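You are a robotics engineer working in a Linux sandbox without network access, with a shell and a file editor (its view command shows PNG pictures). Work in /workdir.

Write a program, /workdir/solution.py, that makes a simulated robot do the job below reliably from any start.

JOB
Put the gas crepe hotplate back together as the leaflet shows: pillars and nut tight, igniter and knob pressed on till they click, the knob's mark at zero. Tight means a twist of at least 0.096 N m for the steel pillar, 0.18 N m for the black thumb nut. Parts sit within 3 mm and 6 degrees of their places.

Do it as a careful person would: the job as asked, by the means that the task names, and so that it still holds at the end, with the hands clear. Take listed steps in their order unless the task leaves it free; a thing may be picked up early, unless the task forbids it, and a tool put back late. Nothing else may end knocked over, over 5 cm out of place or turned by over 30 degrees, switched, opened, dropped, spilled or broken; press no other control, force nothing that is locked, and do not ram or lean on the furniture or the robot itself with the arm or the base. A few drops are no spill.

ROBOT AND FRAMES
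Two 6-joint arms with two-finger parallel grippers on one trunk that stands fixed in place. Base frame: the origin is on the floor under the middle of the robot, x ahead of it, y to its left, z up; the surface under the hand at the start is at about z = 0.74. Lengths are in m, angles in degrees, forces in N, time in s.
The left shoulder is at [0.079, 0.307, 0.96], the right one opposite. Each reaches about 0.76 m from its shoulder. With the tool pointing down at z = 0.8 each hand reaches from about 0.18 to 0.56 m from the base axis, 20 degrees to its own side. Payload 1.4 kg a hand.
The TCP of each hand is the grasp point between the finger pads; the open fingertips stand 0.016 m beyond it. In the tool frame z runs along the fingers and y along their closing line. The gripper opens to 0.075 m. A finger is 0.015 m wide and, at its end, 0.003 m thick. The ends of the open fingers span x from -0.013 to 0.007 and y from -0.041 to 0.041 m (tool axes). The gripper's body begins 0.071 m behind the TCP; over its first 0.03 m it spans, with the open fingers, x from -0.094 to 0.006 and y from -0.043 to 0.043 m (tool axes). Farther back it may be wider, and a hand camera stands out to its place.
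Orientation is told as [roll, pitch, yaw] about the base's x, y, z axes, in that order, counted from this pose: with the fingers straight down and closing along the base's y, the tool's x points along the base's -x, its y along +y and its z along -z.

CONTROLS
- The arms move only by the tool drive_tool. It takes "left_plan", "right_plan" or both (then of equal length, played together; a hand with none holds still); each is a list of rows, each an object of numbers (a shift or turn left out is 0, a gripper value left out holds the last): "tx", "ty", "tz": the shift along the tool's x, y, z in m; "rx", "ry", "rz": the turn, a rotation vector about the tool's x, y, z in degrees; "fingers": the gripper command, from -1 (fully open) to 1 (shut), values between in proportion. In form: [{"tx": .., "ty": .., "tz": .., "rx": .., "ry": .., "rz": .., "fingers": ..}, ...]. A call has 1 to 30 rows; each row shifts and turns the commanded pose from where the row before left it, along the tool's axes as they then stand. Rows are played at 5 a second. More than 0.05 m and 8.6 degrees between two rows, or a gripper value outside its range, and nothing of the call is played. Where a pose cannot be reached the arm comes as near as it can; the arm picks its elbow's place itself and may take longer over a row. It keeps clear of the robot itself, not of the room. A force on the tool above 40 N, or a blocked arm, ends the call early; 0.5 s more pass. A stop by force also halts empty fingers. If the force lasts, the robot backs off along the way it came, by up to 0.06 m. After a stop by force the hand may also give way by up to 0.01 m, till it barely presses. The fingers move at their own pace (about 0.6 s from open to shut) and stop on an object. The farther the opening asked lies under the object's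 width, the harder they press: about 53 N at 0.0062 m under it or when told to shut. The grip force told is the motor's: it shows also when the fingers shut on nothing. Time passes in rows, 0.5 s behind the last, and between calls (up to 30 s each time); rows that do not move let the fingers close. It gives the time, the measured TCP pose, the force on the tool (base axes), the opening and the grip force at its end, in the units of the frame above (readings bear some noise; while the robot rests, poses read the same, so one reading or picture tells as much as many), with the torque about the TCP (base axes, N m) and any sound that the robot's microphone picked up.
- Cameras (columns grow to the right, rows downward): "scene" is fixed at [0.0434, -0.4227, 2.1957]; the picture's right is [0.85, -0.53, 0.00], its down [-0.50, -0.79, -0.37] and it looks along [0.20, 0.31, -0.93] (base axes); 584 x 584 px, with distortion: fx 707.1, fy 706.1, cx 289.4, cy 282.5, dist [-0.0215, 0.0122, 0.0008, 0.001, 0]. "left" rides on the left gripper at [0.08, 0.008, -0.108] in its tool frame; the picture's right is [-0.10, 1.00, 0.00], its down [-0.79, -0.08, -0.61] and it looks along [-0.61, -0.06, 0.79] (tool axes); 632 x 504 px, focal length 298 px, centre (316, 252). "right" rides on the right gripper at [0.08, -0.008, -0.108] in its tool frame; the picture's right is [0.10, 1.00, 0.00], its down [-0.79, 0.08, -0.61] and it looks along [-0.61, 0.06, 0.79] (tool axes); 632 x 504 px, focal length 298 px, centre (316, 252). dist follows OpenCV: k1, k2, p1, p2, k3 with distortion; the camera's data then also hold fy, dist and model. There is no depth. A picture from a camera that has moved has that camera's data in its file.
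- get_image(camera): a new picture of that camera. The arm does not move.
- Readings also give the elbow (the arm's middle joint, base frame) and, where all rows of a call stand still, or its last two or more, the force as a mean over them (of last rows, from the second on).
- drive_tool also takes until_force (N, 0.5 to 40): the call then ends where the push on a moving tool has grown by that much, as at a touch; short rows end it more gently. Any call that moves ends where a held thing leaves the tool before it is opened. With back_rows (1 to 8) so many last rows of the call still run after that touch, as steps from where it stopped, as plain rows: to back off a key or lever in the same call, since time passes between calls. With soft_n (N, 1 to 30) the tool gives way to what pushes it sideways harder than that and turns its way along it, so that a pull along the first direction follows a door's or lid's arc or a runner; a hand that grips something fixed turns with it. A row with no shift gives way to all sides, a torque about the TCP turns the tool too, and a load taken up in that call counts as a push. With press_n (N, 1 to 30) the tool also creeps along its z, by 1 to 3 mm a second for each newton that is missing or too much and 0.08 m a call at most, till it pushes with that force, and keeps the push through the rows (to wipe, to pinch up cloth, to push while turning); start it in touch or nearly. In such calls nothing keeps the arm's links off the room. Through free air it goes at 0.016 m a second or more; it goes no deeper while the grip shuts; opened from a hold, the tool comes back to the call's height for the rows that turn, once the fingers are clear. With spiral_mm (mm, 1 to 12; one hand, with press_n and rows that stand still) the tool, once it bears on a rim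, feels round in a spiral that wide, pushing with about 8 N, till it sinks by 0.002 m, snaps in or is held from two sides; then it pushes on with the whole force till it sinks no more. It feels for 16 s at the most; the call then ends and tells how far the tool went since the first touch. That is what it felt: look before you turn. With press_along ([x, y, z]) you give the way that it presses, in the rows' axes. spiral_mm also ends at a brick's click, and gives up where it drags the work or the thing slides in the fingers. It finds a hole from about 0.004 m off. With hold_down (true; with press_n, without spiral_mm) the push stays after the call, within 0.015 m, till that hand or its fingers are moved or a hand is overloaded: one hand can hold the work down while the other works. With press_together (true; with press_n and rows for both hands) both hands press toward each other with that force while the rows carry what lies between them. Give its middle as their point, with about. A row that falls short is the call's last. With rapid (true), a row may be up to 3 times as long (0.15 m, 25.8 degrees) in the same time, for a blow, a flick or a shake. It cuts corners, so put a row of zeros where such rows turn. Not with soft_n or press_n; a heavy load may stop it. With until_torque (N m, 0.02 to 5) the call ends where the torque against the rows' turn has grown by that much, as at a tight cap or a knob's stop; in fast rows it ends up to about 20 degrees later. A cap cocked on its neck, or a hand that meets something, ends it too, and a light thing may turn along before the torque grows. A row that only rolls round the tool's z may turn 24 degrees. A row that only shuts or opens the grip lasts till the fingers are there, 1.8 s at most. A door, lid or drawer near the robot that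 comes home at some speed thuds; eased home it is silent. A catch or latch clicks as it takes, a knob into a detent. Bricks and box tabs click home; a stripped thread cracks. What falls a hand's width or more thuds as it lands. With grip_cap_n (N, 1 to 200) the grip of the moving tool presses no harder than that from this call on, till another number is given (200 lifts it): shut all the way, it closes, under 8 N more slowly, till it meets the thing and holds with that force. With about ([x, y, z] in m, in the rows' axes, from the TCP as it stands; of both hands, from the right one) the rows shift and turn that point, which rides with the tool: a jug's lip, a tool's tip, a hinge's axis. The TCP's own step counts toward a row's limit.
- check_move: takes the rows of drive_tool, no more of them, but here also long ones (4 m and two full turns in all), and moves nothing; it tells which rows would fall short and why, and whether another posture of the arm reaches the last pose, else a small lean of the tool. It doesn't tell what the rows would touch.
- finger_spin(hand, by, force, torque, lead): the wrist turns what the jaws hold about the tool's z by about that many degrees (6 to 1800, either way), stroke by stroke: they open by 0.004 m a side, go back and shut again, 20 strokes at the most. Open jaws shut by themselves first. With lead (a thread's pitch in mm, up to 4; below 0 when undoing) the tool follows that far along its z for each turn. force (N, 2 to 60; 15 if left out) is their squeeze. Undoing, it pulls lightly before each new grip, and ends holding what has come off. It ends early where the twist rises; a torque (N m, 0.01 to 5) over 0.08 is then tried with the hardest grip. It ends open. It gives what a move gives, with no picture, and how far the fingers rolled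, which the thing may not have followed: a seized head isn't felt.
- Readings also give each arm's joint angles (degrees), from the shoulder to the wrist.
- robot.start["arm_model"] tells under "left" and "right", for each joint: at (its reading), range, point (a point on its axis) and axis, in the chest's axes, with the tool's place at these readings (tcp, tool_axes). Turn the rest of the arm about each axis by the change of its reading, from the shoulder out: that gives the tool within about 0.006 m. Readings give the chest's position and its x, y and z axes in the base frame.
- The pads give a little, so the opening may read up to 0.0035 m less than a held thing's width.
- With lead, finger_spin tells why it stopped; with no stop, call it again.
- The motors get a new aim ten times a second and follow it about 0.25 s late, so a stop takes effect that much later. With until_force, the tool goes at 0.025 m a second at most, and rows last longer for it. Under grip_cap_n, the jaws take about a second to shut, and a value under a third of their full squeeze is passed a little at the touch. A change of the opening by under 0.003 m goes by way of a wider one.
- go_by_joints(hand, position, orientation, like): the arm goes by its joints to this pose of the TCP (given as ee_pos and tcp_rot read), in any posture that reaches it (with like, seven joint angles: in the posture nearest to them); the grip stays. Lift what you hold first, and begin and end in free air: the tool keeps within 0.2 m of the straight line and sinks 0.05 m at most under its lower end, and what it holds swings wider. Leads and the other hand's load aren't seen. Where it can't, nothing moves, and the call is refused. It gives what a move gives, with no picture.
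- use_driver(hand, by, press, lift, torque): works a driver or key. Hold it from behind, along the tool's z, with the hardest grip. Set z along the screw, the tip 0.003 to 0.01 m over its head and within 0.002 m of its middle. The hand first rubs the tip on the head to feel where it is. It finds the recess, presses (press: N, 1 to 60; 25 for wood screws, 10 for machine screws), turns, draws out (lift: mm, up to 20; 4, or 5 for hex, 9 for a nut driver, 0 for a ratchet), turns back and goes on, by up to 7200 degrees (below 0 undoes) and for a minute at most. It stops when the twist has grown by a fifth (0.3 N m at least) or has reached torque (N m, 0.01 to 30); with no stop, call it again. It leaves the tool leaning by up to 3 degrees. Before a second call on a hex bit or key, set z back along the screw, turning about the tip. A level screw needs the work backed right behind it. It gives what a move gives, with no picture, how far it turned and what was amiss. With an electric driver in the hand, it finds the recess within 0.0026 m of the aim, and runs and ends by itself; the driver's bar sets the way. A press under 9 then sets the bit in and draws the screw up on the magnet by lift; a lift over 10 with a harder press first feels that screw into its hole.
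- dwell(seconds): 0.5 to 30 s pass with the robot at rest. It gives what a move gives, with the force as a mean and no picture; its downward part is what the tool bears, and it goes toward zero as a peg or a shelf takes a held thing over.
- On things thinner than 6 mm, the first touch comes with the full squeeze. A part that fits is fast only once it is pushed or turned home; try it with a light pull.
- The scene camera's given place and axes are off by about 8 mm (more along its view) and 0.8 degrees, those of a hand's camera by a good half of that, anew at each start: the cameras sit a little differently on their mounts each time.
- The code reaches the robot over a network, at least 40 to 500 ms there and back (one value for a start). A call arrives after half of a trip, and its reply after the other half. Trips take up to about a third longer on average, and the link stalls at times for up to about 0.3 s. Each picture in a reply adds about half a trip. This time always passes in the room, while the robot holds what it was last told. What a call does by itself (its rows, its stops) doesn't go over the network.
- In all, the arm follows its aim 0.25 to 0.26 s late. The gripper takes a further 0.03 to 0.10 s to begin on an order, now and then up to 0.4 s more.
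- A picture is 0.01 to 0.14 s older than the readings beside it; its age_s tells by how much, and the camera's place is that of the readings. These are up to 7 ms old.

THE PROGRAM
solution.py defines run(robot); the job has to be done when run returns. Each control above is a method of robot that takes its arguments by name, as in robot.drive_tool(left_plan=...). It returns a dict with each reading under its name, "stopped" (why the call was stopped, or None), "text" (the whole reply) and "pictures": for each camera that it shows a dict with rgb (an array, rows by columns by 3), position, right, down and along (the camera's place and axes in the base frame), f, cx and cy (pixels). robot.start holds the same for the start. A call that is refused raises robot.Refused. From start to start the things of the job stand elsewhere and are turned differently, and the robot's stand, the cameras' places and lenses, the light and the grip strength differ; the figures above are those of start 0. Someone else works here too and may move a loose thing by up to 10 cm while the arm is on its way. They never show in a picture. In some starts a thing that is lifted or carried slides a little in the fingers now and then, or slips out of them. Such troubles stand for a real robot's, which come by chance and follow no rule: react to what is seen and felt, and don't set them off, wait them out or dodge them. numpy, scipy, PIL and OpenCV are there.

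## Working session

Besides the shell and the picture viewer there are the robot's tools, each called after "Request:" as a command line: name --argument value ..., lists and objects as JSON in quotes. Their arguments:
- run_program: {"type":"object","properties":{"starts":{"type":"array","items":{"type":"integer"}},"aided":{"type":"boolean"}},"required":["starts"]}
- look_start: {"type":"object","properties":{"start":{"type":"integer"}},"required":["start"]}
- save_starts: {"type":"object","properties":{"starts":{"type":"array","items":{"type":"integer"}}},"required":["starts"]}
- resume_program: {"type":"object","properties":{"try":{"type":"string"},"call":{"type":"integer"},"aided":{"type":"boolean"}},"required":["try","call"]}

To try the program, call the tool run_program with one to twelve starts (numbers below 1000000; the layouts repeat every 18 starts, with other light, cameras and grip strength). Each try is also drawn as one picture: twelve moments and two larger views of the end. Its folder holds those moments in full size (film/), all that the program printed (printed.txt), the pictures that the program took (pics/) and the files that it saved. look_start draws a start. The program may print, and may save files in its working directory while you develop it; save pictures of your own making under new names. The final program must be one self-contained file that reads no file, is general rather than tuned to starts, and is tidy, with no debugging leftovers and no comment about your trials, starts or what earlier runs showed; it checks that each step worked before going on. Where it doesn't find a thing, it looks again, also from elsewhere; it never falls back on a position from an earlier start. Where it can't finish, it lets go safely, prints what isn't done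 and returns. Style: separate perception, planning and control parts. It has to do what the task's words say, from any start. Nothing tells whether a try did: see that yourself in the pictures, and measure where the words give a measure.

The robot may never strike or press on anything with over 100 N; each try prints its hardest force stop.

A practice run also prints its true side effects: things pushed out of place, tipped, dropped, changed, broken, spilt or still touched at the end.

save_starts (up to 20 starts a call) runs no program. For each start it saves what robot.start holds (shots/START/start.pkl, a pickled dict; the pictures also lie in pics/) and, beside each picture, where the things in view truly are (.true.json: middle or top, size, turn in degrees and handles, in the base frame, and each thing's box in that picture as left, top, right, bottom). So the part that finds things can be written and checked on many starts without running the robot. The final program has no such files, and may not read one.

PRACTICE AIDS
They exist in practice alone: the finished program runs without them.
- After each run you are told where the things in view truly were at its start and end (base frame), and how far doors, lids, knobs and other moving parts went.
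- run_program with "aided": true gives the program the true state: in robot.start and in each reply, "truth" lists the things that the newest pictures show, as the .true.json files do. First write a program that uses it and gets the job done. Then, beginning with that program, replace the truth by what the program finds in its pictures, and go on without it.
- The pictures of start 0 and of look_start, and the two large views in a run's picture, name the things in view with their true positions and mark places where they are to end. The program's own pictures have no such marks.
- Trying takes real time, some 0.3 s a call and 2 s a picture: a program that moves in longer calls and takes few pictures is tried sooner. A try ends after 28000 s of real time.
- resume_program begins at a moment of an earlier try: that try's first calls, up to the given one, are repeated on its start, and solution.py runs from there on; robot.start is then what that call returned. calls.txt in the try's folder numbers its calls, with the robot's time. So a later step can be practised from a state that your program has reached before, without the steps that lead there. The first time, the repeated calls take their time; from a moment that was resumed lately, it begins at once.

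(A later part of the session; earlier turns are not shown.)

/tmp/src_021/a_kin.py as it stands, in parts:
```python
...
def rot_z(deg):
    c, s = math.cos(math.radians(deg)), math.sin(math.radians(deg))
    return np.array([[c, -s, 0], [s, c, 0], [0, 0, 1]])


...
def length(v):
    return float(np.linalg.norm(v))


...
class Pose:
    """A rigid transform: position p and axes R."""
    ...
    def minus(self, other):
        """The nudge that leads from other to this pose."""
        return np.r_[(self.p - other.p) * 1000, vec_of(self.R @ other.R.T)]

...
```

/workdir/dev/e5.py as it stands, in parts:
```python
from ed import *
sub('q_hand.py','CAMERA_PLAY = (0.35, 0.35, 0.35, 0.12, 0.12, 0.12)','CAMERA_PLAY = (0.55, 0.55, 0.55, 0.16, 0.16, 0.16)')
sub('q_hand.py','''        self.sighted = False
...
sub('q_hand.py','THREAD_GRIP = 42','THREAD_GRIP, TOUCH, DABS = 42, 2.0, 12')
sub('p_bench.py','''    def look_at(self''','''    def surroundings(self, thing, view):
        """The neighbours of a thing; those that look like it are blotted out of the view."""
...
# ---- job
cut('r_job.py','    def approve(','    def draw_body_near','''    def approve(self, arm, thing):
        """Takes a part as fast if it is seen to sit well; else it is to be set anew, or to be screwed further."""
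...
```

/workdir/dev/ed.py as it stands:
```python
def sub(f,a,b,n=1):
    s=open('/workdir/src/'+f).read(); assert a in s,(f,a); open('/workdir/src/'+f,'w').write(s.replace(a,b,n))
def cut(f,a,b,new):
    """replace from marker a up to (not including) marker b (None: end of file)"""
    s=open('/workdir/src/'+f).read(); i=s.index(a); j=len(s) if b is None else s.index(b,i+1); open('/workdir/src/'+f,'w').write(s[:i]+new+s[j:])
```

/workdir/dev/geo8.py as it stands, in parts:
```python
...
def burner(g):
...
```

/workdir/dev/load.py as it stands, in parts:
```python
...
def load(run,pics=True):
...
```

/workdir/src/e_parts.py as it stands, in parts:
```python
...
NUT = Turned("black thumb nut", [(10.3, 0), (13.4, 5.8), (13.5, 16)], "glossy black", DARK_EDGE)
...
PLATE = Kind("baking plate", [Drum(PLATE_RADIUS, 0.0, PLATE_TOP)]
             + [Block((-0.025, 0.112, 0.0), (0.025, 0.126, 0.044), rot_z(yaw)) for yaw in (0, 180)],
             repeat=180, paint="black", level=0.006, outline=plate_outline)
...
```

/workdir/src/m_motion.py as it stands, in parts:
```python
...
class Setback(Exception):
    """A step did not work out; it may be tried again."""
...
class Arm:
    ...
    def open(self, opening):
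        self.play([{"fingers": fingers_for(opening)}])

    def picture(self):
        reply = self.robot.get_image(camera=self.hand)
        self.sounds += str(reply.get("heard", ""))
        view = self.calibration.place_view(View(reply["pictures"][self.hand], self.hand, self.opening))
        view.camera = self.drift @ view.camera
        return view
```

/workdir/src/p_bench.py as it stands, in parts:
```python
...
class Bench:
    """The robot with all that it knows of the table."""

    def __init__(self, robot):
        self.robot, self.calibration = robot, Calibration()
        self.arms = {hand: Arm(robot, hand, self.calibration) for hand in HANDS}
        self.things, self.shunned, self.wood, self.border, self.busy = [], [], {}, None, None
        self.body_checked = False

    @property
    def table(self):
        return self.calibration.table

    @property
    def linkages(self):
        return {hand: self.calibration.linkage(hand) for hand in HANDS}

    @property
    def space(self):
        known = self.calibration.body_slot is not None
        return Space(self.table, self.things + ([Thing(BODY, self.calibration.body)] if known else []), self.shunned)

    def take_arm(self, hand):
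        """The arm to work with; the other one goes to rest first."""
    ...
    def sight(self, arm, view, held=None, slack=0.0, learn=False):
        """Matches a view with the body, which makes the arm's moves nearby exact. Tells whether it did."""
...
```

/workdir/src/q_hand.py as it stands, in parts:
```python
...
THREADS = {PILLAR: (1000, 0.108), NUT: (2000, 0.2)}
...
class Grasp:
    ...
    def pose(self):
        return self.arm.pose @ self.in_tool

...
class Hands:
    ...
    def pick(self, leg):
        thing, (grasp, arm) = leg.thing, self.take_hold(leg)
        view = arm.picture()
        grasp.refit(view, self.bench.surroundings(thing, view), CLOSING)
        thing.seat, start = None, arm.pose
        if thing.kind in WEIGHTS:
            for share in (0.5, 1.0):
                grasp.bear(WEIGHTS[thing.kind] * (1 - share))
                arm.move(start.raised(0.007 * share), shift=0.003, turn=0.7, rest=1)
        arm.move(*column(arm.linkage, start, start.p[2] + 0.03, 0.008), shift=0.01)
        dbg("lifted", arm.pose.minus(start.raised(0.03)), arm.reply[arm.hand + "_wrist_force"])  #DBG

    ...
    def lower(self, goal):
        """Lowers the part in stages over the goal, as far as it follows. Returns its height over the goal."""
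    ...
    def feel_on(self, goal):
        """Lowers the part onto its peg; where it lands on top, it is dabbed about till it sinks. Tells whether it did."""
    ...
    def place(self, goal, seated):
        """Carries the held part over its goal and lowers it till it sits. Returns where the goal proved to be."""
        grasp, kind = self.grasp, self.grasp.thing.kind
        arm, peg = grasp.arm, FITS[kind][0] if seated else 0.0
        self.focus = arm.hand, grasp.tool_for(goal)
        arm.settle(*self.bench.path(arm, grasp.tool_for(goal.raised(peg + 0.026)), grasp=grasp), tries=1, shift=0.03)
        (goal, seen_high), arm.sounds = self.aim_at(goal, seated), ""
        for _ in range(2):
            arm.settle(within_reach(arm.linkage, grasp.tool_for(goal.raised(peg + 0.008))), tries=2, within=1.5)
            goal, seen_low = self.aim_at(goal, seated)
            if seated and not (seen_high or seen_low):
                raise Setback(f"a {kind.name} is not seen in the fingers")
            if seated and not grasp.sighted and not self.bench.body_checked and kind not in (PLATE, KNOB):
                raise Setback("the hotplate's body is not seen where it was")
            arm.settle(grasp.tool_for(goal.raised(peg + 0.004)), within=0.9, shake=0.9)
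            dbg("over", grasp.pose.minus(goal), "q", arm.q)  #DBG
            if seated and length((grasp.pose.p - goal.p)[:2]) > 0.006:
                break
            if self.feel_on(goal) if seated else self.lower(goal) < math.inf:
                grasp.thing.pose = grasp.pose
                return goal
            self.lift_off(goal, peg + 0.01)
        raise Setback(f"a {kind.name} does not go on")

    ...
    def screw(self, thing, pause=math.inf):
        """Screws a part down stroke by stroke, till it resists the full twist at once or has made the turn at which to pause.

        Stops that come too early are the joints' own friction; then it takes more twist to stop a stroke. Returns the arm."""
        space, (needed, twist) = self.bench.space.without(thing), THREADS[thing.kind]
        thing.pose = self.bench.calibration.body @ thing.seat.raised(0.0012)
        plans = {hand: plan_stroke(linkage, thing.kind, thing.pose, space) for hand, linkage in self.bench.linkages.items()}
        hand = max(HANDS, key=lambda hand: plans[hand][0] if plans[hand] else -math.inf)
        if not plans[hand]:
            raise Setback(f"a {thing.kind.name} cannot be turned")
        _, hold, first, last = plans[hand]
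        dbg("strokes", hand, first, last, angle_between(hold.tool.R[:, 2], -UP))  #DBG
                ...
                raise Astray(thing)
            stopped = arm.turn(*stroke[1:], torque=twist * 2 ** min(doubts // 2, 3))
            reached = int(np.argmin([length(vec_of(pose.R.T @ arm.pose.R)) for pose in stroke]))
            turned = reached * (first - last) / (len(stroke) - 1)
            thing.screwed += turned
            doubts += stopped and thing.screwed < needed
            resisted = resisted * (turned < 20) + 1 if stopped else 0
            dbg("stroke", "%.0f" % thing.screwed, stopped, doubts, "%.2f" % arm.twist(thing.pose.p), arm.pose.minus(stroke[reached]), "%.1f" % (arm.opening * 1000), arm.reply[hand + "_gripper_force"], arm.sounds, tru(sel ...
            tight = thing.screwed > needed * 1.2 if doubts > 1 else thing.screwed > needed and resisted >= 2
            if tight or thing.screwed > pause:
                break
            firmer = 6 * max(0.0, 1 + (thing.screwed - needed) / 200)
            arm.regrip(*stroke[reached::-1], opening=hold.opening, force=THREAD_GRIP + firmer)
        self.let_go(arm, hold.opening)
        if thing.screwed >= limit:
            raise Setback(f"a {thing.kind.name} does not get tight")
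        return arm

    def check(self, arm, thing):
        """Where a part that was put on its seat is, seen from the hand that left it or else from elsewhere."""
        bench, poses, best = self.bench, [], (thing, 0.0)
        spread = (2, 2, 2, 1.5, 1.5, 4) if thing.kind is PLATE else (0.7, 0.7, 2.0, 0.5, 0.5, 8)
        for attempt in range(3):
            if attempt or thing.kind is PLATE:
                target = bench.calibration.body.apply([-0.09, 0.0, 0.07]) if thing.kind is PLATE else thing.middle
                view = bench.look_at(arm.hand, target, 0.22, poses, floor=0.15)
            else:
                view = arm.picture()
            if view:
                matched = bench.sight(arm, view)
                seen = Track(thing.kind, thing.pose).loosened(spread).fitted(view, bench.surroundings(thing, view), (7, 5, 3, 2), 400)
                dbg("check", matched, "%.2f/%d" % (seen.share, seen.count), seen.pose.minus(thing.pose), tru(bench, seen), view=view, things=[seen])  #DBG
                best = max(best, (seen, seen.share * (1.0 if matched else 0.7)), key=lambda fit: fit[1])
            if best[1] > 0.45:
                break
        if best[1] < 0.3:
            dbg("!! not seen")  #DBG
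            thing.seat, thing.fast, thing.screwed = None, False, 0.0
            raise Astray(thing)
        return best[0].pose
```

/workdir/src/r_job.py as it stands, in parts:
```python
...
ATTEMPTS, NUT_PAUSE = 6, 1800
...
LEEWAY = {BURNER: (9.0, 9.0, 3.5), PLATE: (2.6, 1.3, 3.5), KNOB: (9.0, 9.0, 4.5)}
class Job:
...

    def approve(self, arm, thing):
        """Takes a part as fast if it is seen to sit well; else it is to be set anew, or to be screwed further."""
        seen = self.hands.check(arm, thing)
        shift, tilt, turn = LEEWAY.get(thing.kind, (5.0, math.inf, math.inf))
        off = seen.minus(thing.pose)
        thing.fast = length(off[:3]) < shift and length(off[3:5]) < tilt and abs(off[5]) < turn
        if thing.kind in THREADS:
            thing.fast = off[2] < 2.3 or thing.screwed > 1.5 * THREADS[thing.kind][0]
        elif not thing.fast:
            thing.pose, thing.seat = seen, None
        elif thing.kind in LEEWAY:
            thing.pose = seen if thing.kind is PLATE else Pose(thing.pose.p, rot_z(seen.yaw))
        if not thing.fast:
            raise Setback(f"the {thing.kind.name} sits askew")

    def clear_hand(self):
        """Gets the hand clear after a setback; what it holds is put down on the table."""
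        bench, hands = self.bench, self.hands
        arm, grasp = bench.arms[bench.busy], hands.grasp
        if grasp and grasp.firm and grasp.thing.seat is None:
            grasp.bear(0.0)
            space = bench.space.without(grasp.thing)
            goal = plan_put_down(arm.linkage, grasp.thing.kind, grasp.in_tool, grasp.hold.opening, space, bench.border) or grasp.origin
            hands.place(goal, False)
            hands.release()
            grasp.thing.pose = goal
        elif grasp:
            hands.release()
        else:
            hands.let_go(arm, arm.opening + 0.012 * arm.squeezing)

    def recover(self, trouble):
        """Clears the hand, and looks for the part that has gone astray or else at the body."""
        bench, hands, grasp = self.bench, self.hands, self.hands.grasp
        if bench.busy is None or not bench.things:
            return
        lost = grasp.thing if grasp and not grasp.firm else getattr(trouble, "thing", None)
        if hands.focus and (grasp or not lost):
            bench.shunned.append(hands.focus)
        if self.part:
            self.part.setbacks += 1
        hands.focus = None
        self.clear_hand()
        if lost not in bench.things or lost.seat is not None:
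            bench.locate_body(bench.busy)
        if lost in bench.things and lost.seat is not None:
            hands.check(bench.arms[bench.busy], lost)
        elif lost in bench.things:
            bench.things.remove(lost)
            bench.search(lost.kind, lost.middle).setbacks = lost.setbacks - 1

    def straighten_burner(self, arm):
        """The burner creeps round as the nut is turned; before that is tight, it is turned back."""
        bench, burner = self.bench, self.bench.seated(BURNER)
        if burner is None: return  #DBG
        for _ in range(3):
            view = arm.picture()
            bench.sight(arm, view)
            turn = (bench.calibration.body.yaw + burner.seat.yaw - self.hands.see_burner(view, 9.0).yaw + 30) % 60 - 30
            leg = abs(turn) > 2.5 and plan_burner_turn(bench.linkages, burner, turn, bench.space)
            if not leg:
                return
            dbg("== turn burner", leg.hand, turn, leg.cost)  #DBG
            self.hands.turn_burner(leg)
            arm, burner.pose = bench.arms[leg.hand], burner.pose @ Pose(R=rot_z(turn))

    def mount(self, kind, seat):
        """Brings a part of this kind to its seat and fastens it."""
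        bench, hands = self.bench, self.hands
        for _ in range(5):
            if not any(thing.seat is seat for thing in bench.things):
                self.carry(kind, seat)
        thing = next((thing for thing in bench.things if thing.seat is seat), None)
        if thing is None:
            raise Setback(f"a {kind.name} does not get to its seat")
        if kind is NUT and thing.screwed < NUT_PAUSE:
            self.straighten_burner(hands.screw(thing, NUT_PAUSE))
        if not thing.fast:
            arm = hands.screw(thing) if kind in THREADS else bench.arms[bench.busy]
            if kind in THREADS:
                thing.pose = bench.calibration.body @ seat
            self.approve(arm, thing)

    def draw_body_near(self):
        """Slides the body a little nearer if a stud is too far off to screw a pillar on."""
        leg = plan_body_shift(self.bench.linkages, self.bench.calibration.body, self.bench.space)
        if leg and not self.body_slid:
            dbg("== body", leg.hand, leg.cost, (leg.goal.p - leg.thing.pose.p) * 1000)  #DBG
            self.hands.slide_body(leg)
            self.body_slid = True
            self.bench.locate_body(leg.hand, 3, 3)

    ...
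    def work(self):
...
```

```bash
cd /workdir/dev; cat > e6.py <<'E'
from ed import *
sub('q_hand.py','''            tight = thing.screwed > needed * 1.2 if doubts > 1 else thing.screwed > needed and resisted >= 2
            if tight or thing.screwed > pause:
''','''            tight = thing.screwed > needed and resisted >= (4 if doubts > 1 else 2)
            if tight or thing.screwed > min(pause, 1.3 * needed if doubts > 1 else math.inf):
''')
sub('q_hand.py','''            if seated and length((grasp.pose.p - goal.p)[:2]) > 0.006:
                break
            if self.feel_on(goal) if seated else self.lower(goal) < math.inf:
                grasp.thing.pose = grasp.pose
                return goal
''','''            if not seated:
                self.lower(goal)
            elif length((grasp.pose.p - goal.p)[:2]) > 0.006:
                break
            if not seated or self.feel_on(goal):
                return goal
''')
cut('r_job.py','    def approve(','    def clear_hand','''    def approve(self, thing):
        """Takes a part as fast if it is seen to sit well; else it is to be set anew."""
        seen = self.hands.check(thing)
        shift, tilt, turn = LEEWAY.get(thing.kind, (5.0, math.inf, math.inf))
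        off = seen.minus(thing.pose)
        thing.fast = length(off[:3]) < shift and length(off[3:5]) < tilt and abs(off[5]) < turn
        if not thing.fast:
            thing.pose, thing.seat = seen, None
            raise Setback(f"the {thing.kind.name} sits askew")
        if thing.kind in LEEWAY:
            thing.pose = seen if thing.kind is PLATE else Pose(thing.pose.p, rot_z(seen.yaw))

    def fasten(self, thing):
        """Screws a part tight; if it is then seen to stand proud of its seat, it is screwed on."""
        if thing.kind is NUT:
            if thing.screwed < NUT_PAUSE:
                self.hands.screw(thing, NUT_PAUSE)
            self.straighten_burner()
        for _ in range(2):
            self.hands.screw(thing)
            thing.pose = self.bench.calibration.body @ thing.seat
            proud = self.hands.check(thing).minus(thing.pose)[2]
            if proud < 2.3:
                break
            thing.screwed = max(0.0, THREADS[thing.kind][0] - 360 * proud)
        else:
            print(f"A {thing.kind.name} will not turn further, but seems to stand {proud:.0f} mm proud.")
        thing.fast = True

''')
sub('r_job.py','def straighten_burner(self, arm):','def straighten_burner(self):')
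sub('r_job.py','''            view = arm.picture()
            bench.sight(arm, view)
''','''            view = bench.arm.picture()
            bench.sight(bench.arm, view)
''')
sub('r_job.py','arm, burner.pose = bench.arms[leg.hand], burner.pose @ Pose(R=rot_z(turn))','burner.pose = burner.pose @ Pose(R=rot_z(turn))')
cut('r_job.py','        if kind is NUT and thing.screwed < NUT_PAUSE:','    def draw_body_near','''        if kind in THREADS:
            self.fasten(thing)
        else:
            self.approve(thing)

''')
sub('r_job.py','''        bench, hands = self.bench, self.hands
        for _ in range(5):''','''        bench = self.bench
        for _ in range(5):''')
sub('r_job.py','hands.check(bench.arms[bench.busy], lost)','hands.check(lost)')
sub('r_job.py','arm, grasp = bench.arms[bench.busy], hands.grasp','arm, grasp = bench.arm, hands.grasp')
sub('q_hand.py','def check(self, arm, thing):','def check(self, thing):')
sub('q_hand.py','bench, poses, best = self.bench, [], (thing, 0.0)','bench, arm, poses, best = self.bench, self.bench.arm, [], (thing, 0.0)')
sub('q_hand.py',' Returns the arm."""','"""')
sub('q_hand.py','''does not get tight")
        return arm
''','''does not get tight")
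''')
sub('p_bench.py','''    @property
    def linkages''','''    @property
    def arm(self):
        """The arm that is at work."""
        return self.arms[self.busy]

    @property
    def linkages''')
E
PYTHONPATH=. python3 e6.py; cd ..; python3 dev/build.py rec.py exE.py mode.py; python3 dev/names.py | grep undefined; cd dev; cat x7.py; python3 - <<'E'
import pickle,numpy as np
np.set_printoptions(precision=3,suppress=True)
Bp,BR,F,border,x=pickle.load(open('/workdir/runs/021_start131/found.pkl','rb'))
print([(f[0][-6:],f[1].round(3).tolist(),round(f[3],2)) for f in F if f[0][-3:] in('lar','ter','ard')]); print(border.reshape(-1,2).round(2).tolist()[::3])
E
```

```text
from common import *
import pickle,resource,time
def first_views(run,count):
    V=[];w={'left':.075,'right':.075}
    with open(glob.glob(f'/workdir/runs/{run}/log.pkl')[0],'rb') as f:
        while len(V)<count:
            n,name,kw,r,t=pickle.load(f)
            if name=='get_image':
                h=kw['camera']; p=r['pictures'][h]; p['rgb']=cv2.imdecode(p['rgb'],1); v=View(p,h,.075); v.truth=r.get('truth',[]); V.append(v)
    return V
if __name__=='__main__':
  for name in sys.argv[1:]:
    d=pickle.load(open(f'/workdir/runs/{name}/found.pkl','rb')); C=Calibration(); C.x=d[4]; C.body_slot=33; b=Pose(d[0],d[1]); V=first_views(name,32); t0=time.process_time()
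    for v in V: C.place_view(v)
    for h in HANDS:
        W=[v for v in V if v.hand==h]; w=wood_tint(W)
        for v in W: dye(v,w)
    ch=Chart(V,b.p[2],b.p,np.array([.36,.66]),[Thing(BODY,b)]); F=ch.find(INVENTORY)
    print(name,len(F),' '.join('%s%.2f[%.0f]'%(t.kind.name.split()[-1][:3],t.merit,1000*min([length(Thing(t.kind,Pose(o[1],o[2])).middle-t.middle) for o in d[2] if o[0]==t.kind.name],default=-1)) for t in F),'%.0fs'%(time.process_time()-t0),resource.getrusage(0).ru_maxrss//1024,flush=True)
[(' board', [0.22, 0.457, 0.741], 0.61), ('gniter', [0.187, 0.337, 0.741], 0.51), ('pillar', [0.179, 0.473, 0.741], 0.47), ('pillar', [0.261, 0.448, 0.741], 0.38), ('pillar', [0.144, 0.402, 0.751], 0.36)]
[[0.7599999904632568, 0.12999999523162842], [0.5, 0.7200000286102295], [0.15000000596046448, 0.7200000286102295], [0.15000000596046448, -0.029999999329447746], [0.18000000715255737, -0.4699999988079071], [0.7599999904632568, -0.47999998927116394]]
```

```bash
cd /workdir; ls runs/021_start131/film | head -3; python3 -c "
import cv2,glob
f=sorted(glob.glob('runs/021_start131/film/*'))[0]; im=cv2.imread(f); print(im.shape); cv2.imwrite('view/a.png',im)"
```

```text
00_0s.png
01_40s.png
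02_97s.png
(400, 640, 3)
```

View /workdir/view/a.png

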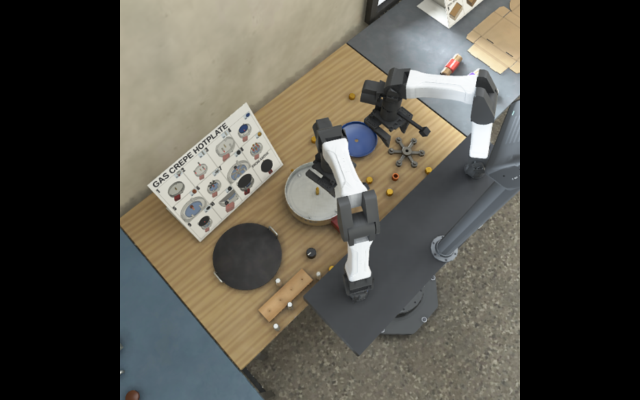

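```bash
cd /workdir; wc -l src/*.py solution.py; ls dev; ls; ls tries 2>/dev/null | tail -30
```

```text
   209 src/a_kin.py
   248 src/b_vision.py
   122 src/c_shapes.py
   178 src/d_calib.py
   230 src/e_parts.py
   271 src/f_find.py
    70 src/g_track.py
     8 src/head.py
   176 src/k_space.py
   305 src/l_plan.py
   159 src/m_motion.py
   231 src/p_bench.py
   396 src/q_hand.py
   199 src/r_job.py
  2898 solution.py
  5700 total
build.py
common.py
d1.py
d2.py
d3.py
d4.py
data.py
e1.py
e2.py
e3.py
e4.py
e5.py
e6.py
ed.py
ex1.py
ex2.py
ex3.py
exA.py
exB.py
exC.py
exD.py
exE.py
exF.py
exlib.py
f.sh
fing.py
fing2.py
fit1.py
g1.pkl
g1.py
g2.py
g3.pkl
g3.py
g4.py
g5.py
g6.py
geo0.py
geo1.py
geo2.py
geo3.py
geo4.py
geo5.py
geo6.py
geo7.py
geo8.py
geo9.py
k1.py
k2.py
kin.py
kin0.py
lay.py
layouts.py
lg.py
load.py
mode.py
names.py
notes.py
p1.py
p10.py
p11.py
p12.py
p13.py
p14.py
p15.py
p16.py
p17.py
p2.py
p3.py
p4.py
p5.py
p6.py
p7.py
p8.py
p9.py
pnp0.py
pnp1.py
prep.py
pv.py
q1.py
q2.py
q3.py
q4.py
r1.py
r2.py
r3.py
rec.py
replay.py
s1.py
t1.py
t2.py
t3.py
t4.py
t5.py
t6.py
t7.py
t8.py
t_cal.py
tr.py
v1.py
v2.py
v3.py
w1.py
x1.py
x10.py
x11.py
x12.py
x2.py
x3.py
x4.py
x5.py
x6.py
x7.py
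x8.py
x9.py
y1.py
z1.py
z2.py
z3.py
z4.py
z5.py
z6.py
dev
pics
runs
shots
solution.py
src
start0
view
```

```bash
cd /workdir; cat src/f_find.py
```

```text
# ======================================================================================
# Perception: finding things on the table
# ======================================================================================

CELL = 0.002
STANDING, LYING = (6, 6, 1, 0.2, 0.2, 4), (8, 8, 3, 8, 8, 10)
LEAST_MERIT = 0.27

# Each paint by its brightness, green to red and blue to red, as logarithms that are counted from the table's wood.
# Of each, the values at which the paint begins, is full, is still full, and ends.
ANY, GREYISH = (-9, -8, 8, 9), [(-0.12, 0.0, 8, 9), (0.1, 0.25, 0.75, 0.95)]
PAINTS = {"wood": [ANY, (-0.2, -0.1, 0.1, 0.2), (-0.3, -0.15, 0.15, 0.3)],
          "beech": [(-0.3, 0.0, 8, 9), (-0.2, -0.1, -0.05, -0.01), (-0.3, -0.15, 0.15, 0.3)],
          "grey": [ANY, *GREYISH], "white": [(-0.55, -0.25, 8, 9), *GREYISH],
          "black": [(-9, -8, -0.5, -0.15), *GREYISH], "glossy black": [(-9, -8, -0.45, 0.4), *GREYISH],
          "brass": [ANY, (-0.35, -0.2, 8, 9), (-9, -8, -0.45, -0.2)], "copper": [ANY, (-9, -8, -0.35, -0.2), ANY],
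          "blue": [ANY, ANY, (0.65, 0.9, 8, 9)]}
TINT_STEPS = (np.arange(256) - 128) / 100


def tints(view):
    """Logarithms of brightness, of green to red and of blue to red."""
    logs = np.log(cv2.GaussianBlur(np.float32(view.rgb), (0, 0), 0.8) + 6)
    return np.stack([logs.mean(-1), logs[..., 1] - logs[..., 0], logs[..., 2] - logs[..., 0]], -1)


def wood_tint(views):
    """The usual tint of the table in one camera's pictures."""
    samples = np.concatenate([tints(view)[view.clear > 0][::40] for view in views])
    return np.median(samples[(samples[:, 2] < -0.25) & (samples[:, 2] > -1.0) & (samples[:, 1] > -0.35)], 0)


def paint_share(view, paint):
    """A map, 0 to 255, of a paint in a dyed view."""
    table = np.uint8([np.interp(TINT_STEPS, corners, (0, 255, 255, 0)) for corners in PAINTS[paint]])
    light, green, blue = cv2.split(cv2.LUT(view.tints, np.ascontiguousarray(table.T[None])))
    return cv2.multiply(cv2.multiply(light, green, scale=1 / 255), blue, scale=1 / 255)


def dye(view, wood):
    """Gives the view its tints, counted from the wood and from the table's brightness in this very view."""
    def steps(values):
        return np.uint8(np.clip(values * 100 + 128.5, 0, 255))

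    offsets = tints(view) - wood.astype(np.float32)
    view.tints = steps(offsets)
    table = (paint_share(view, "wood") > 230) & (view.clear > 0)
    if table.sum() > 20000:
        view.tints[..., 0] = steps(offsets[..., 0] - np.clip(np.median(offsets[table, 0]), -0.3, 0.3))


def unhidden(outline, pose, eye, others):
    """The part of an outline, in the frame of this pose, that the other things leave in sight."""
    for other in others:
        there = other.pose.inv() @ pose
        outline = outline.where(~hidden_by(other.kind.solids, there.apply(outline.points), there.apply(eye), 0.0025))
    return outline


def fit_thing(thing, views, spread, reaches=(5, 3, 2), others=()):
    """Lays a thing's outline on the edges in the views. The spread is that of its shift (mm) and turn (degrees)
    about its middle.

    Returns the thing in its new pose, the share of its outline that lies on edges, and how many samples were in sight."""
    pivot = Pose(thing.middle)
    from_pivot = pivot.inv() @ thing.pose

    def moved(x):
        return pivot @ Pose().nudged(x) @ from_pivot

    def outline(eye):
        return unhidden(thing.kind.outline(eye), thing.pose, eye, others)

    sights = [(view, outline, lambda x, camera=view.camera.inv(): camera @ moved(x)) for view in views]
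    x, _, agree, count = fit_edges(sights, np.zeros(6), 0, spread, reaches)
    return Thing(thing.kind, moved(x)), agree / max(count, 1), count


def best_views(views, thing, count):
    """The views that show the thing from nearest and highest."""
    points = thing.pose.apply(thing.kind.outline(np.array([0.1, 0.0, 0.3])).points)

    def worth(view):
        offset = view.camera.p - thing.pose.p
        return view.shows(view.project(points)).mean() * offset[2] / length(offset) ** 2

    ranked = sorted(((worth(view), k) for k, view in enumerate(views)), reverse=True)[:count]
    return [views[k] for value, k in ranked if value > max(0.3 * ranked[0][0], 0.5)]


def turn_thing(thing, views):
    """The plate or the knob, turned so that its handles or its mark lie on theirs in the views."""
    outline, step, full = (handles_outline, 2, 14) if thing.kind is PLATE else (mark_outline, 6, 100)

    def score(pose):
        return sum(placement_scores(view, outline(pose.inv().apply(view.camera.p)), [view.camera.inv() @ pose], 2, full=full)[0]
                   for view in views)

    return Thing(thing.kind, max((thing.pose @ Pose(R=rot_z(turn)) for turn in range(0, thing.kind.repeat, step)), key=score))


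def orient_thing(thing, views, others):
    """A lying part, fitted anew and with its foot at the right end. One that fell beside the peg board has its foot there."""
    def evidence(guess):
        total = 0.0
        for view in views:
            pose = fit_thing(guess, [view], (1.5, 1.5, 1.5, 1, 1, 1), (3, 2), others)[0].pose
            eye, to_camera = pose.inv().apply(view.camera.p), view.camera.inv() @ pose
            edges = Edges(view, unhidden(ends_outline(thing.kind, eye), pose, eye, others), to_camera, 2)
            total += (edges.support(to_camera, 0.6) - 0.5 * len(edges.weight)) * (0.2 / length(eye)) ** 2
        return total

    def toppled(guess):
        return any(other.kind is BOARD and other.distance(guess.pose.p) < 0.008 for other in others)

    thing = fit_thing(thing, views, LYING, (9, 5, 3, 2), others)[0]
    guesses = [fit_thing(end, views, LYING, (5, 3, 2), others)[0] for end in (thing, thing.reversed())]
    dbg("ends", [evidence(guess) for guess in guesses], [toppled(guess) for guess in guesses], guesses[0].middle * 1000, guesses[0].pose.R[:, 2])  #DBG
    return max(guesses, key=lambda guess: evidence(guess) + 12 * toppled(guess))


def stances(kind, table):
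    """The ways in which a thing may rest over the origin: poses, and the level at which it shows best."""
    turns = {BURNER: range(0, 60, 6), BOARD: range(0, 180, 4), LEAFLET: range(-30, 31, 2)}.get(kind, [0])
    found = [([Pose(UP * table, rot_z(turn)) for turn in turns], table + kind.level)]
    if kind in (PILLAR, IGNITER):
        found.append(([Pose(UP * (table + BOARD_TOP))], table + BOARD_TOP + kind.level))
        lying = Pose([-kind.body_height / 2, 0, table + 0.011], rot_y(90))
        found.append(([Pose(R=rot_z(turn)) @ lying for turn in range(0, 180, 12)], table + 0.014))
    return found


def clash(first, second):
    """Whether two things could not both be where they are."""
    if first.kind.radius > second.kind.radius:
        first, second = second, first
    if second.kind in (BOARD, PLATE):
        return first.pose.tilt < 45 and second.distance(first.pose.raised(0.003).p) < -0.001
    axis = first.pose.apply(np.outer(np.linspace(0.15, 0.85, 6) * first.kind.height, UP))
    return second.distance(axis).min() < min(0.6 * first.kind.radius, 0.01)


def depth_within(border, point):
    return cv2.pointPolygonTest(border, (float(point[0]), float(point[1])), True)


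class Chart:
    """Maps of a part of the table from above, put together from several views."""

    def __init__(self, views, table, middle, reach, known, border=None):
        self.views, self.table, self.known, self.maps = views, table, [], {}
        self.corner = np.asarray(middle[:2]) - reach
        self.shape = tuple(int(2 * r / CELL) for r in reach)
        x, y = (np.float32(self.corner[k] + CELL * np.arange(self.shape[k])) for k in range(2))
        self.points = np.stack(np.broadcast_arrays(x[:, None], y[None], np.float32(0)), -1)
        self.clear, self.weights = [view.clear * np.uint8(255) for view in views], []
        for view in views:
            offset = self.points + np.float32(UP * table - view.camera.p)
            square = np.einsum("ijk,ijk->ij", offset, offset)
            ahead = offset @ np.float32(view.camera.R[:, 2]) > 0.08
            self.weights.append(np.float32((view.camera.p[2] - table) / 255) / square * (square < 0.3) * ahead)
        self.wood = self.level("wood", table)
        self.border = self.table_border() if border is None else border
        for thing in known:
            self.learn(thing)

    def table_border(self):
        """The outline round the large stretches of wood."""
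        wood = cv2.morphologyEx(np.uint8(self.wood > 0.5), cv2.MORPH_OPEN, np.ones((15, 15), np.uint8))
        _, labels, stats, _ = cv2.connectedComponentsWithStats(wood)
        large = (labels > 0) & (stats[labels, cv2.CC_STAT_AREA] > 0.25 * stats[1:, cv2.CC_STAT_AREA].max())
        return cv2.convexHull(self.points[large][:, :2].copy())

    def learn(self, thing):
        """Takes a thing as known; a tall one is blotted out of the views."""
        self.known.append(thing)
        hull = {BODY: np.r_[circle(PAN_RADIUS, 0.0, ANY_EDGE, 30).points, circle(PAN_RADIUS, PAN_RIM, ANY_EDGE, 30).points],
                LEAFLET: np.array(list(itertools.product([0], np.linspace(-0.21, 0.21, 15), np.linspace(0, 0.3, 15)))) @ rot_y(29).T}
        if thing.kind in hull:
            for view, clear in zip(self.views, self.clear):
                seen = view.camera.inv().apply(thing.pose.apply(hull[thing.kind]))
                if (seen[:, 2] > 0.03).any():
                    cv2.fillConvexPoly(clear, cv2.convexHull(np.int32(view.pixels(seen[seen[:, 2] > 0.03]))), 0)
            self.maps = {}

    def level(self, paint, z):
        """The mean share of a paint, over the views, on the level plane at height z."""
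        if (paint, z) not in self.maps:
            total = np.zeros(self.shape + (2,), np.float32) + np.float32([0, 0.3])
            for view, clear, weight in zip(self.views, self.clear, self.weights):
                lens = np.array([[view.f, 0, view.centre[0]], [0, view.f, view.centre[1]], [0, 0, 1]])
                grid = np.c_[[0, CELL, 0], [CELL, 0, 0], np.r_[self.corner, z] - view.camera.p]
                total += weight[..., None] * cv2.warpPerspective(
                    np.dstack([paint_share(view, paint) & clear, clear]), lens @ view.camera.R.T @ grid, self.shape[::-1],
                    flags=cv2.INTER_LINEAR | cv2.WARP_INVERSE_MAP)
            self.maps[paint, z] = total[..., 0] / total[..., 1]
        return self.maps[paint, z]

    def match(self, kind, pose, z):
        """For each cell: how much more of its paint a thing there has than its surroundings, which must be wood in part."""
        half = int((kind.radius + (kind.height / 2 if pose.tilt > 45 else 0) + 0.014) / CELL)
        steps = np.arange(-half, half + 1) * CELL
        inside = np.uint8(Thing(kind, pose).distance(np.stack(np.broadcast_arrays(steps[:, None], steps[None], z), -1)) < 0)
        away = cv2.distanceTransform(1 - inside, cv2.DIST_L2, 3) * CELL
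        inside, ring = (np.float32(mask / mask.sum()) for mask in (inside, (away > 0.004) & (away < 0.012)))
        contrast = cv2.filter2D(self.level(kind.paint, z), -1, inside - ring, borderType=cv2.BORDER_CONSTANT)
        return contrast * (cv2.filter2D(self.wood, -1, ring, borderType=cv2.BORDER_CONSTANT) > 0.2)

    def seeds(self, kind, count):
        """Likely poses of things of a kind, each with its contrast."""
        for poses, z in stances(kind, self.table):
            score, best, left = np.zeros(self.shape, np.float32), np.zeros(self.shape, np.uint8), count
            for k, pose in enumerate(poses):
                match = self.match(kind, pose, z)
                best[match > score], score = k, np.maximum(match, score)
            while left and score.max() > 0.15:
                cell = np.unravel_index(np.argmax(score), self.shape)
                seed = Thing(kind, poses[best[cell]].shifted(self.points[cell]))
                if self.possible(seed):
                    left -= 1
                    yield seed, float(score[cell])
                cv2.circle(score, (int(cell[1]), int(cell[0])), int(np.clip(kind.radius, 0.016, 0.05) / CELL), 0, -1)

    def possible(self, thing):
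        if depth_within(self.border, thing.middle) < -0.004:
            return False
        on_board = thing.pose.tilt < 45 and thing.pose.p[2] > self.table + BOARD_TOP / 2
        if on_board and not any(other.kind is BOARD and other.distance(thing.pose.p) < 0.005 for other in self.known):
            return False
        return not any(clash(thing, other) for other in self.known if other.kind is not BOARD or not on_board)

    def candidates(self, kind, count):
        """Fitted things of a kind with their merits."""
        found = []
        for seed, contrast in self.seeds(kind, count):
            views, lying, seed_height = best_views(self.views, seed, 5), seed.pose.tilt > 45, seed.pose.p[2]
            if not views:
                continue
            if kind in (PLATE, KNOB):
                seed = turn_thing(fit_thing(seed, views, STANDING, (14, 9, 5) if kind is PLATE else (5, 3))[0], views)
            ends = [seed, seed.reversed()] if kind is IGNITER and lying else [seed]
            reaches = (5, 3, 2) if isinstance(kind, Turned) else (14, 9, 5, 3, 2)
            thing, share, _ = max((fit_thing(end, views, LYING if lying else STANDING, reaches) for end in ends), key=lambda fit: fit[1])
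            if not lying:
                thing.pose = Pose([*thing.pose.p[:2], seed_height], rot_z(thing.pose.yaw))
            thing.merit = share * math.sqrt(contrast) * min(1.0, 0.5 + 0.2 * len(views))
            if thing.merit > LEAST_MERIT:
                found.append(thing)
        return found

    def find(self, wanted):
        """The best set of things that do not clash; wanted lists a kind as often as it is missing."""
        found = []
        for paint in dict.fromkeys((kind.paint, isinstance(kind, Turned) or kind) for kind in wanted):
            kinds = [kind for kind in wanted if (kind.paint, isinstance(kind, Turned) or kind) == paint]
            pool = [thing for kind in dict.fromkeys(kinds) for thing in self.candidates(kind, len(kinds) + 2)]
            pool.sort(key=lambda thing: -thing.merit)
            for thing in max((best_set([first] + pool, kinds) for first in pool), default=[],
                             key=lambda things: sum(thing.merit - 0.2 for thing in things)):
                self.learn(thing)
                found.append(thing)
        return found


def best_set(pool, kinds):
    """Takes things in their order, as long as their kind is wanted and they do not clash."""
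    chosen = []
    for thing in pool:
        if sum(other.kind is thing.kind for other in chosen) < kinds.count(thing.kind) and not any(clash(thing, other) for other in chosen):
            chosen.append(thing)
    return chosen
```

```bash
cd /workdir; cat src/p_bench.py; cat dev/x7.py; ls runs | tail -14
```

```text
# ======================================================================================
# Control: the work bench, its calibration and the survey of the table
# ======================================================================================

# Points that the survey looks at, in the body's frame; y is counted toward the looking hand's side.
SURVEY = [(-0.2, 0.06), (-0.21, 0.2), (-0.23, 0.33), (-0.23, 0.46), (-0.17, 0.52), (-0.13, 0.42), (-0.14, 0.28),
          (0.04, 0.46), (0.2, 0.36), (0.1, 0.24), (0.2, 0.1)]
INVENTORY = [LEAFLET, PLATE, SHIELD, BURNER, BOARD, SLEEVE, KNOB, NUT, IGNITER] + [PILLAR] * 3 + [CAP] * 6
SURE_MERIT = 0.4


class Bench:
    """The robot with all that it knows of the table."""

    def __init__(self, robot):
        self.robot, self.calibration = robot, Calibration()
        self.arms = {hand: Arm(robot, hand, self.calibration) for hand in HANDS}
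        self.things, self.shunned, self.wood, self.border, self.busy = [], [], {}, None, None
        self.body_checked = False

    @property
    def table(self):
        return self.calibration.table

    @property
    def arm(self):
        """The arm that is at work."""
        return self.arms[self.busy]

    @property
    def linkages(self):
        return {hand: self.calibration.linkage(hand) for hand in HANDS}

    @property
    def space(self):
        known = self.calibration.body_slot is not None
        return Space(self.table, self.things + ([Thing(BODY, self.calibration.body)] if known else []), self.shunned)

    def take_arm(self, hand):
        """The arm to work with; the other one goes to rest first."""
        if self.busy != hand:
            self.park(OTHER[hand])
            self.busy = hand
        return self.arms[hand]

    def park(self, hand):
        arm, self.busy = self.arms[hand], hand
        try:
            self.travel(arm, rest_pose(hand))
        except (Short, Blocked):
            self.travel(arm, Pose([0.36, 0.3 * SIDE[hand], 0.98], TOOL_DOWN))
            self.travel(arm, rest_pose(hand))

    def path(self, arm, goal, opening=0.0, grasp=None):
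        """A free way for the hand, and what it holds, from where it is to the goal."""
        arm.drift = Pose()
        balls, space = gripper_balls(max(arm.opening, opening)), self.space
        if grasp:
            balls, space = np.r_[balls, load_balls(grasp.thing.kind, grasp.in_tool)], space.without(grasp.thing)
        way = plan_path(arm.linkage, arm.pose, within_reach(arm.linkage, goal), space, balls)
        if way is None:
            raise Blocked(f"the {arm.hand} hand has no free way")
        return way

    def travel(self, arm, goal, opening=None, **options):
        arm.move(*self.path(arm, goal, opening or 0.0), opening=opening, **options)

    def sight(self, arm, view, held=None, slack=0.0, learn=False):
        """Matches a view with the body, which makes the arm's moves nearby exact. Tells whether it did."""
        clear = view.clear.copy()
        for thing in self.things:
            if thing is held or (thing.seat is not None and thing.kind is not SHIELD):
                thing.blot_out(view)
        matched = self.calibration.sight_body(view, learn, slack) or self.calibration.sight_body(view, False, slack, 4.0)
        if matched:
            arm.drift = view.camera @ (self.calibration.linkage(arm.hand).pose(view.q) @ view.mount).inv()
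        view.clear = clear
        return matched

    def neighbours(self, thing):
        """The things that may hide a part of this one."""
        return [other for other in self.space.things if other is not thing
                and length((other.middle - thing.middle)[:2]) < thing.kind.radius + other.kind.radius + 0.08]

    def surroundings(self, thing, view):
        """The neighbours of a thing; those that look like it are blotted out of the view."""
        others = self.neighbours(thing)
        for other in others:
            if other.kind is thing.kind:
                other.blot_out(view)
        return others

    def seated(self, kind):
        return next((thing for thing in self.things if thing.kind is kind and thing.seat is not None), None)

    def look_at(self, hand, target, distance, earlier=None, **wishes):
        """A picture of the target, from another side than the earlier poses, to which it adds its own."""
        earlier = [] if earlier is None else earlier
        pose = plan_look(self.calibration.linkage(hand), target, distance, self.space, earlier, **wishes)
        if pose is None:
            return None
        arm = self.take_arm(hand)
        earlier.append(pose)
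        try:
            self.travel(arm, pose, opening=MAX_OPENING, rest=2)
        except Short as short:
            dbg("!! look", short, pose.p)  #DBG
            arm.play([{"fingers": -1.0}, {}])
        except Blocked:
            dbg("!! look blocked", pose.p)  #DBG
            return None
        return arm.picture()

    def spot_body(self, views):
        for x, y in ((0.45, 0.05), (0.45, -0.1), (0.6, 0.2), (0.6, -0.2), (0.35, 0.3), (0.35, -0.3), (0.65, 0.0)):
            body = find_body(views, self.table)
            if body is not None:
                return body
            view = self.look_at("left" if y > 0 else "right", np.array([x, y, self.table]), 0.36, floor=0.18)
            views = [view] if view else []
        raise Setback("the hotplate's body was not found")

    def calibrate(self, hand, rough):
        """Views of the body from several sides tell the arm's errors and the body's place."""
        calibration, poses, views, unmatched = self.calibration, [], [], []
        for _ in range(3):
            fresh = [self.look_at(hand, rough.apply([-0.03, 0.0, 0.05]), 0.24, poses, steep=0.3, floor=0.15)
                     for _ in range(2 if views else 5)]
            fresh = [view for view in fresh if view]
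            if not views:
                calibration.learn_mount(fresh)
            if calibration.body_slot is None:
                calibration.put_body(find_body(fresh[:2], self.table) or rough, 15, 6)
            views, unmatched = views + fresh, unmatched + fresh
            for view in unmatched * 2:
                if view in unmatched and calibration.sight_body(calibration.place_view(view)):
                    unmatched.remove(view)
                    calibration.solve(afresh=True)
            dbg("calibrate", hand, len(views), len(unmatched), calibration.arm_state(hand))  #DBG
            if len(views) - len(unmatched) >= 4:
                return views
        raise Setback(f"the {hand} camera could not be matched with the hotplate's body")

    def sweep(self, hand, shift=0.0):
        """Pictures of this hand's half of the table."""
        poses = []
        targets = [self.calibration.body.apply([x + shift, (y - shift) * SIDE[hand], 0.0]) for x, y in SURVEY]
        views = [self.look_at(hand, target, 0.28, poses, steep=2.0, floor=0.15) for target in targets]
        return [view for view in views if view]

    def chart(self, views, middle, reach, known):
        for view in views:
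            dye(self.calibration.place_view(view), self.wood[view.hand])
        return Chart(views, self.table, middle, np.array(reach), [Thing(BODY, self.calibration.body), *known], self.border)

    def survey(self):
        """Calibrates both arms and finds all things; it looks again at what is doubtful or missing."""
        first = [View(picture, hand, self.arms[hand].opening) for hand, picture in self.robot.start["pictures"].items() if hand in HANDS]
        rough, views = self.spot_body([self.calibration.place_view(view) for view in first]), []
        for hand in HANDS:
            fresh = self.calibrate(hand, rough)
            rough = self.calibration.body
            fresh += self.sweep(hand)
            self.wood[hand] = wood_tint(fresh)
            views += fresh
        for shift in (0.04, -0.03, None):
            chart = self.chart(views, rough.p, (0.36, 0.66), [])
            self.things, self.border = chart.find(INVENTORY), chart.border
            doubtful = [thing for thing in self.things if thing.merit < SURE_MERIT and isinstance(thing.kind, Turned)]
            dbg("chart", len(self.things), [thing.kind.name for thing in doubtful].__repr__())  #DBG
            if shift is None or (len(self.things) == len(INVENTORY) and not doubtful):
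                break
            for thing in sorted(doubtful, key=lambda thing: thing.middle[1]):
                views += self.close_views(thing.middle, 2)
            if len(self.things) < len(INVENTORY):
                views += [view for hand in HANDS for view in self.sweep(hand, shift)]
        for thing in self.things:
            self.examine(thing)

    def close_views(self, point, count, distance=0.22):
        hand, poses = nearest_hand(point), []
        return [view for view in (self.look_at(hand, point, distance, poses, floor=0.1) for _ in range(count)) if view]

    def examine(self, thing):
        """Looks at a lying part from both ends and from both sides, to learn just how it lies."""
        if thing.pose.tilt > 45:
            along = unit(thing.pose.R[:, 2] * [1, 1, 0])
            sides = [UP + along, UP * 2 + np.cross(UP, along), UP - along, UP * 2 - np.cross(UP, along)]
            views = [self.look_at(nearest_hand(thing.middle), thing.middle, 0.2, floor=0.04, side=side) for side in sides]
            if any(views):
                thing.pose = orient_thing(thing, [view for view in views if view], self.neighbours(thing)).pose
                for view in filter(None, views): dbg("examine", tru(self, thing), thing.pose.tilt, view=view, things=[thing])  #DBG

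    def locate_body(self, hand, shift=3.0, turn=2.0):
        """Measures the body's place anew; it has likely moved by no more than shift mm and turn degrees."""
        calibration, arm = self.calibration, self.arms[hand]
        riders = [(thing, calibration.body.inv() @ thing.pose) for thing in self.things if thing.seat is not None]
        calibration.loosen_body(shift, turn)
        for _ in range(3):
            poses, views, fitted = [], [], 0
            while len(views) - fitted < 3 and fitted < 3:
                views.append(self.look_at(hand, calibration.body.apply([-0.05, 0.0, 0.05]), 0.24, poses, steep=0.3, floor=0.15))
                fitted += bool(views[-1]) and self.sight(arm, views[-1], learn=True)
            dbg("body", fitted, len(views), calibration.body.p * 1000, calibration.body.yaw)  #DBG
            if fitted < 2:
                calibration.put_body(self.spot_body([view for view in views if view]), 15, 6)
            for thing, place in riders:
                thing.pose = calibration.body @ place
            if fitted >= 2:
                self.body_checked = True
                return
            hand = nearest_hand(calibration.body.p)
            arm = self.arms[hand]
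        raise Setback("the hotplate's body is not where it was")

    def search(self, kind, spot=None):
        """Looks for a missing thing round the spot where it was last, in ever wider rounds, and then all over the table."""
        views = []
        for reach, shift in [(0.13, None), (0.22, None)] * (spot is not None) + [(None, 0.0), (None, 0.04)]:
            if reach:
                views += self.close_views(np.r_[spot[:2], self.table], 3, 0.16 + reach)
                chart = self.chart(views, spot, [reach + kind.radius] * 2, self.things)
            else:
                views += [view for hand in HANDS for view in self.sweep(hand, shift)]
                chart = self.chart(views, self.calibration.body.p, (0.36, 0.66), self.things)
            for found in chart.find([kind]):
                dbg("search", kind.name, reach, found.pose.p * 1000, found.pose.tilt, found.merit, tru(self, found))  #DBG
                self.things.append(found)
                self.examine(found)
                return found
        raise Setback(f"a {kind.name} is not to be found")
from common import *
import pickle,resource,time
def first_views(run,count):
    V=[];w={'left':.075,'right':.075}
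    with open(glob.glob(f'/workdir/runs/{run}/log.pkl')[0],'rb') as f:
        while len(V)<count:
            n,name,kw,r,t=pickle.load(f)
            if name=='get_image':
                h=kw['camera']; p=r['pictures'][h]; p['rgb']=cv2.imdecode(p['rgb'],1); v=View(p,h,.075); v.truth=r.get('truth',[]); V.append(v)
    return V
if __name__=='__main__':
  for name in sys.argv[1:]:
    d=pickle.load(open(f'/workdir/runs/{name}/found.pkl','rb')); C=Calibration(); C.x=d[4]; C.body_slot=33; b=Pose(d[0],d[1]); V=first_views(name,32); t0=time.process_time()
    for v in V: C.place_view(v)
    for h in HANDS:
        W=[v for v in V if v.hand==h]; w=wood_tint(W)
        for v in W: dye(v,w)
    ch=Chart(V,b.p[2],b.p,np.array([.36,.66]),[Thing(BODY,b)]); F=ch.find(INVENTORY)
    print(name,len(F),' '.join('%s%.2f[%.0f]'%(t.kind.name.split()[-1][:3],t.merit,1000*min([length(Thing(t.kind,Pose(o[1],o[2])).middle-t.middle) for o in d[2] if o[0]==t.kind.name],default=-1)) for t in F),'%.0fs'%(time.process_time()-t0),resource.getrusage(0).ru_maxrss//1024,flush=True)
020_start125
020_start126
021_start127
021_start128
021_start129
021_start131
021_start132
021_start133
021_start134
021_start135
021_start139
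021_start140
021_start141
021_start144
```

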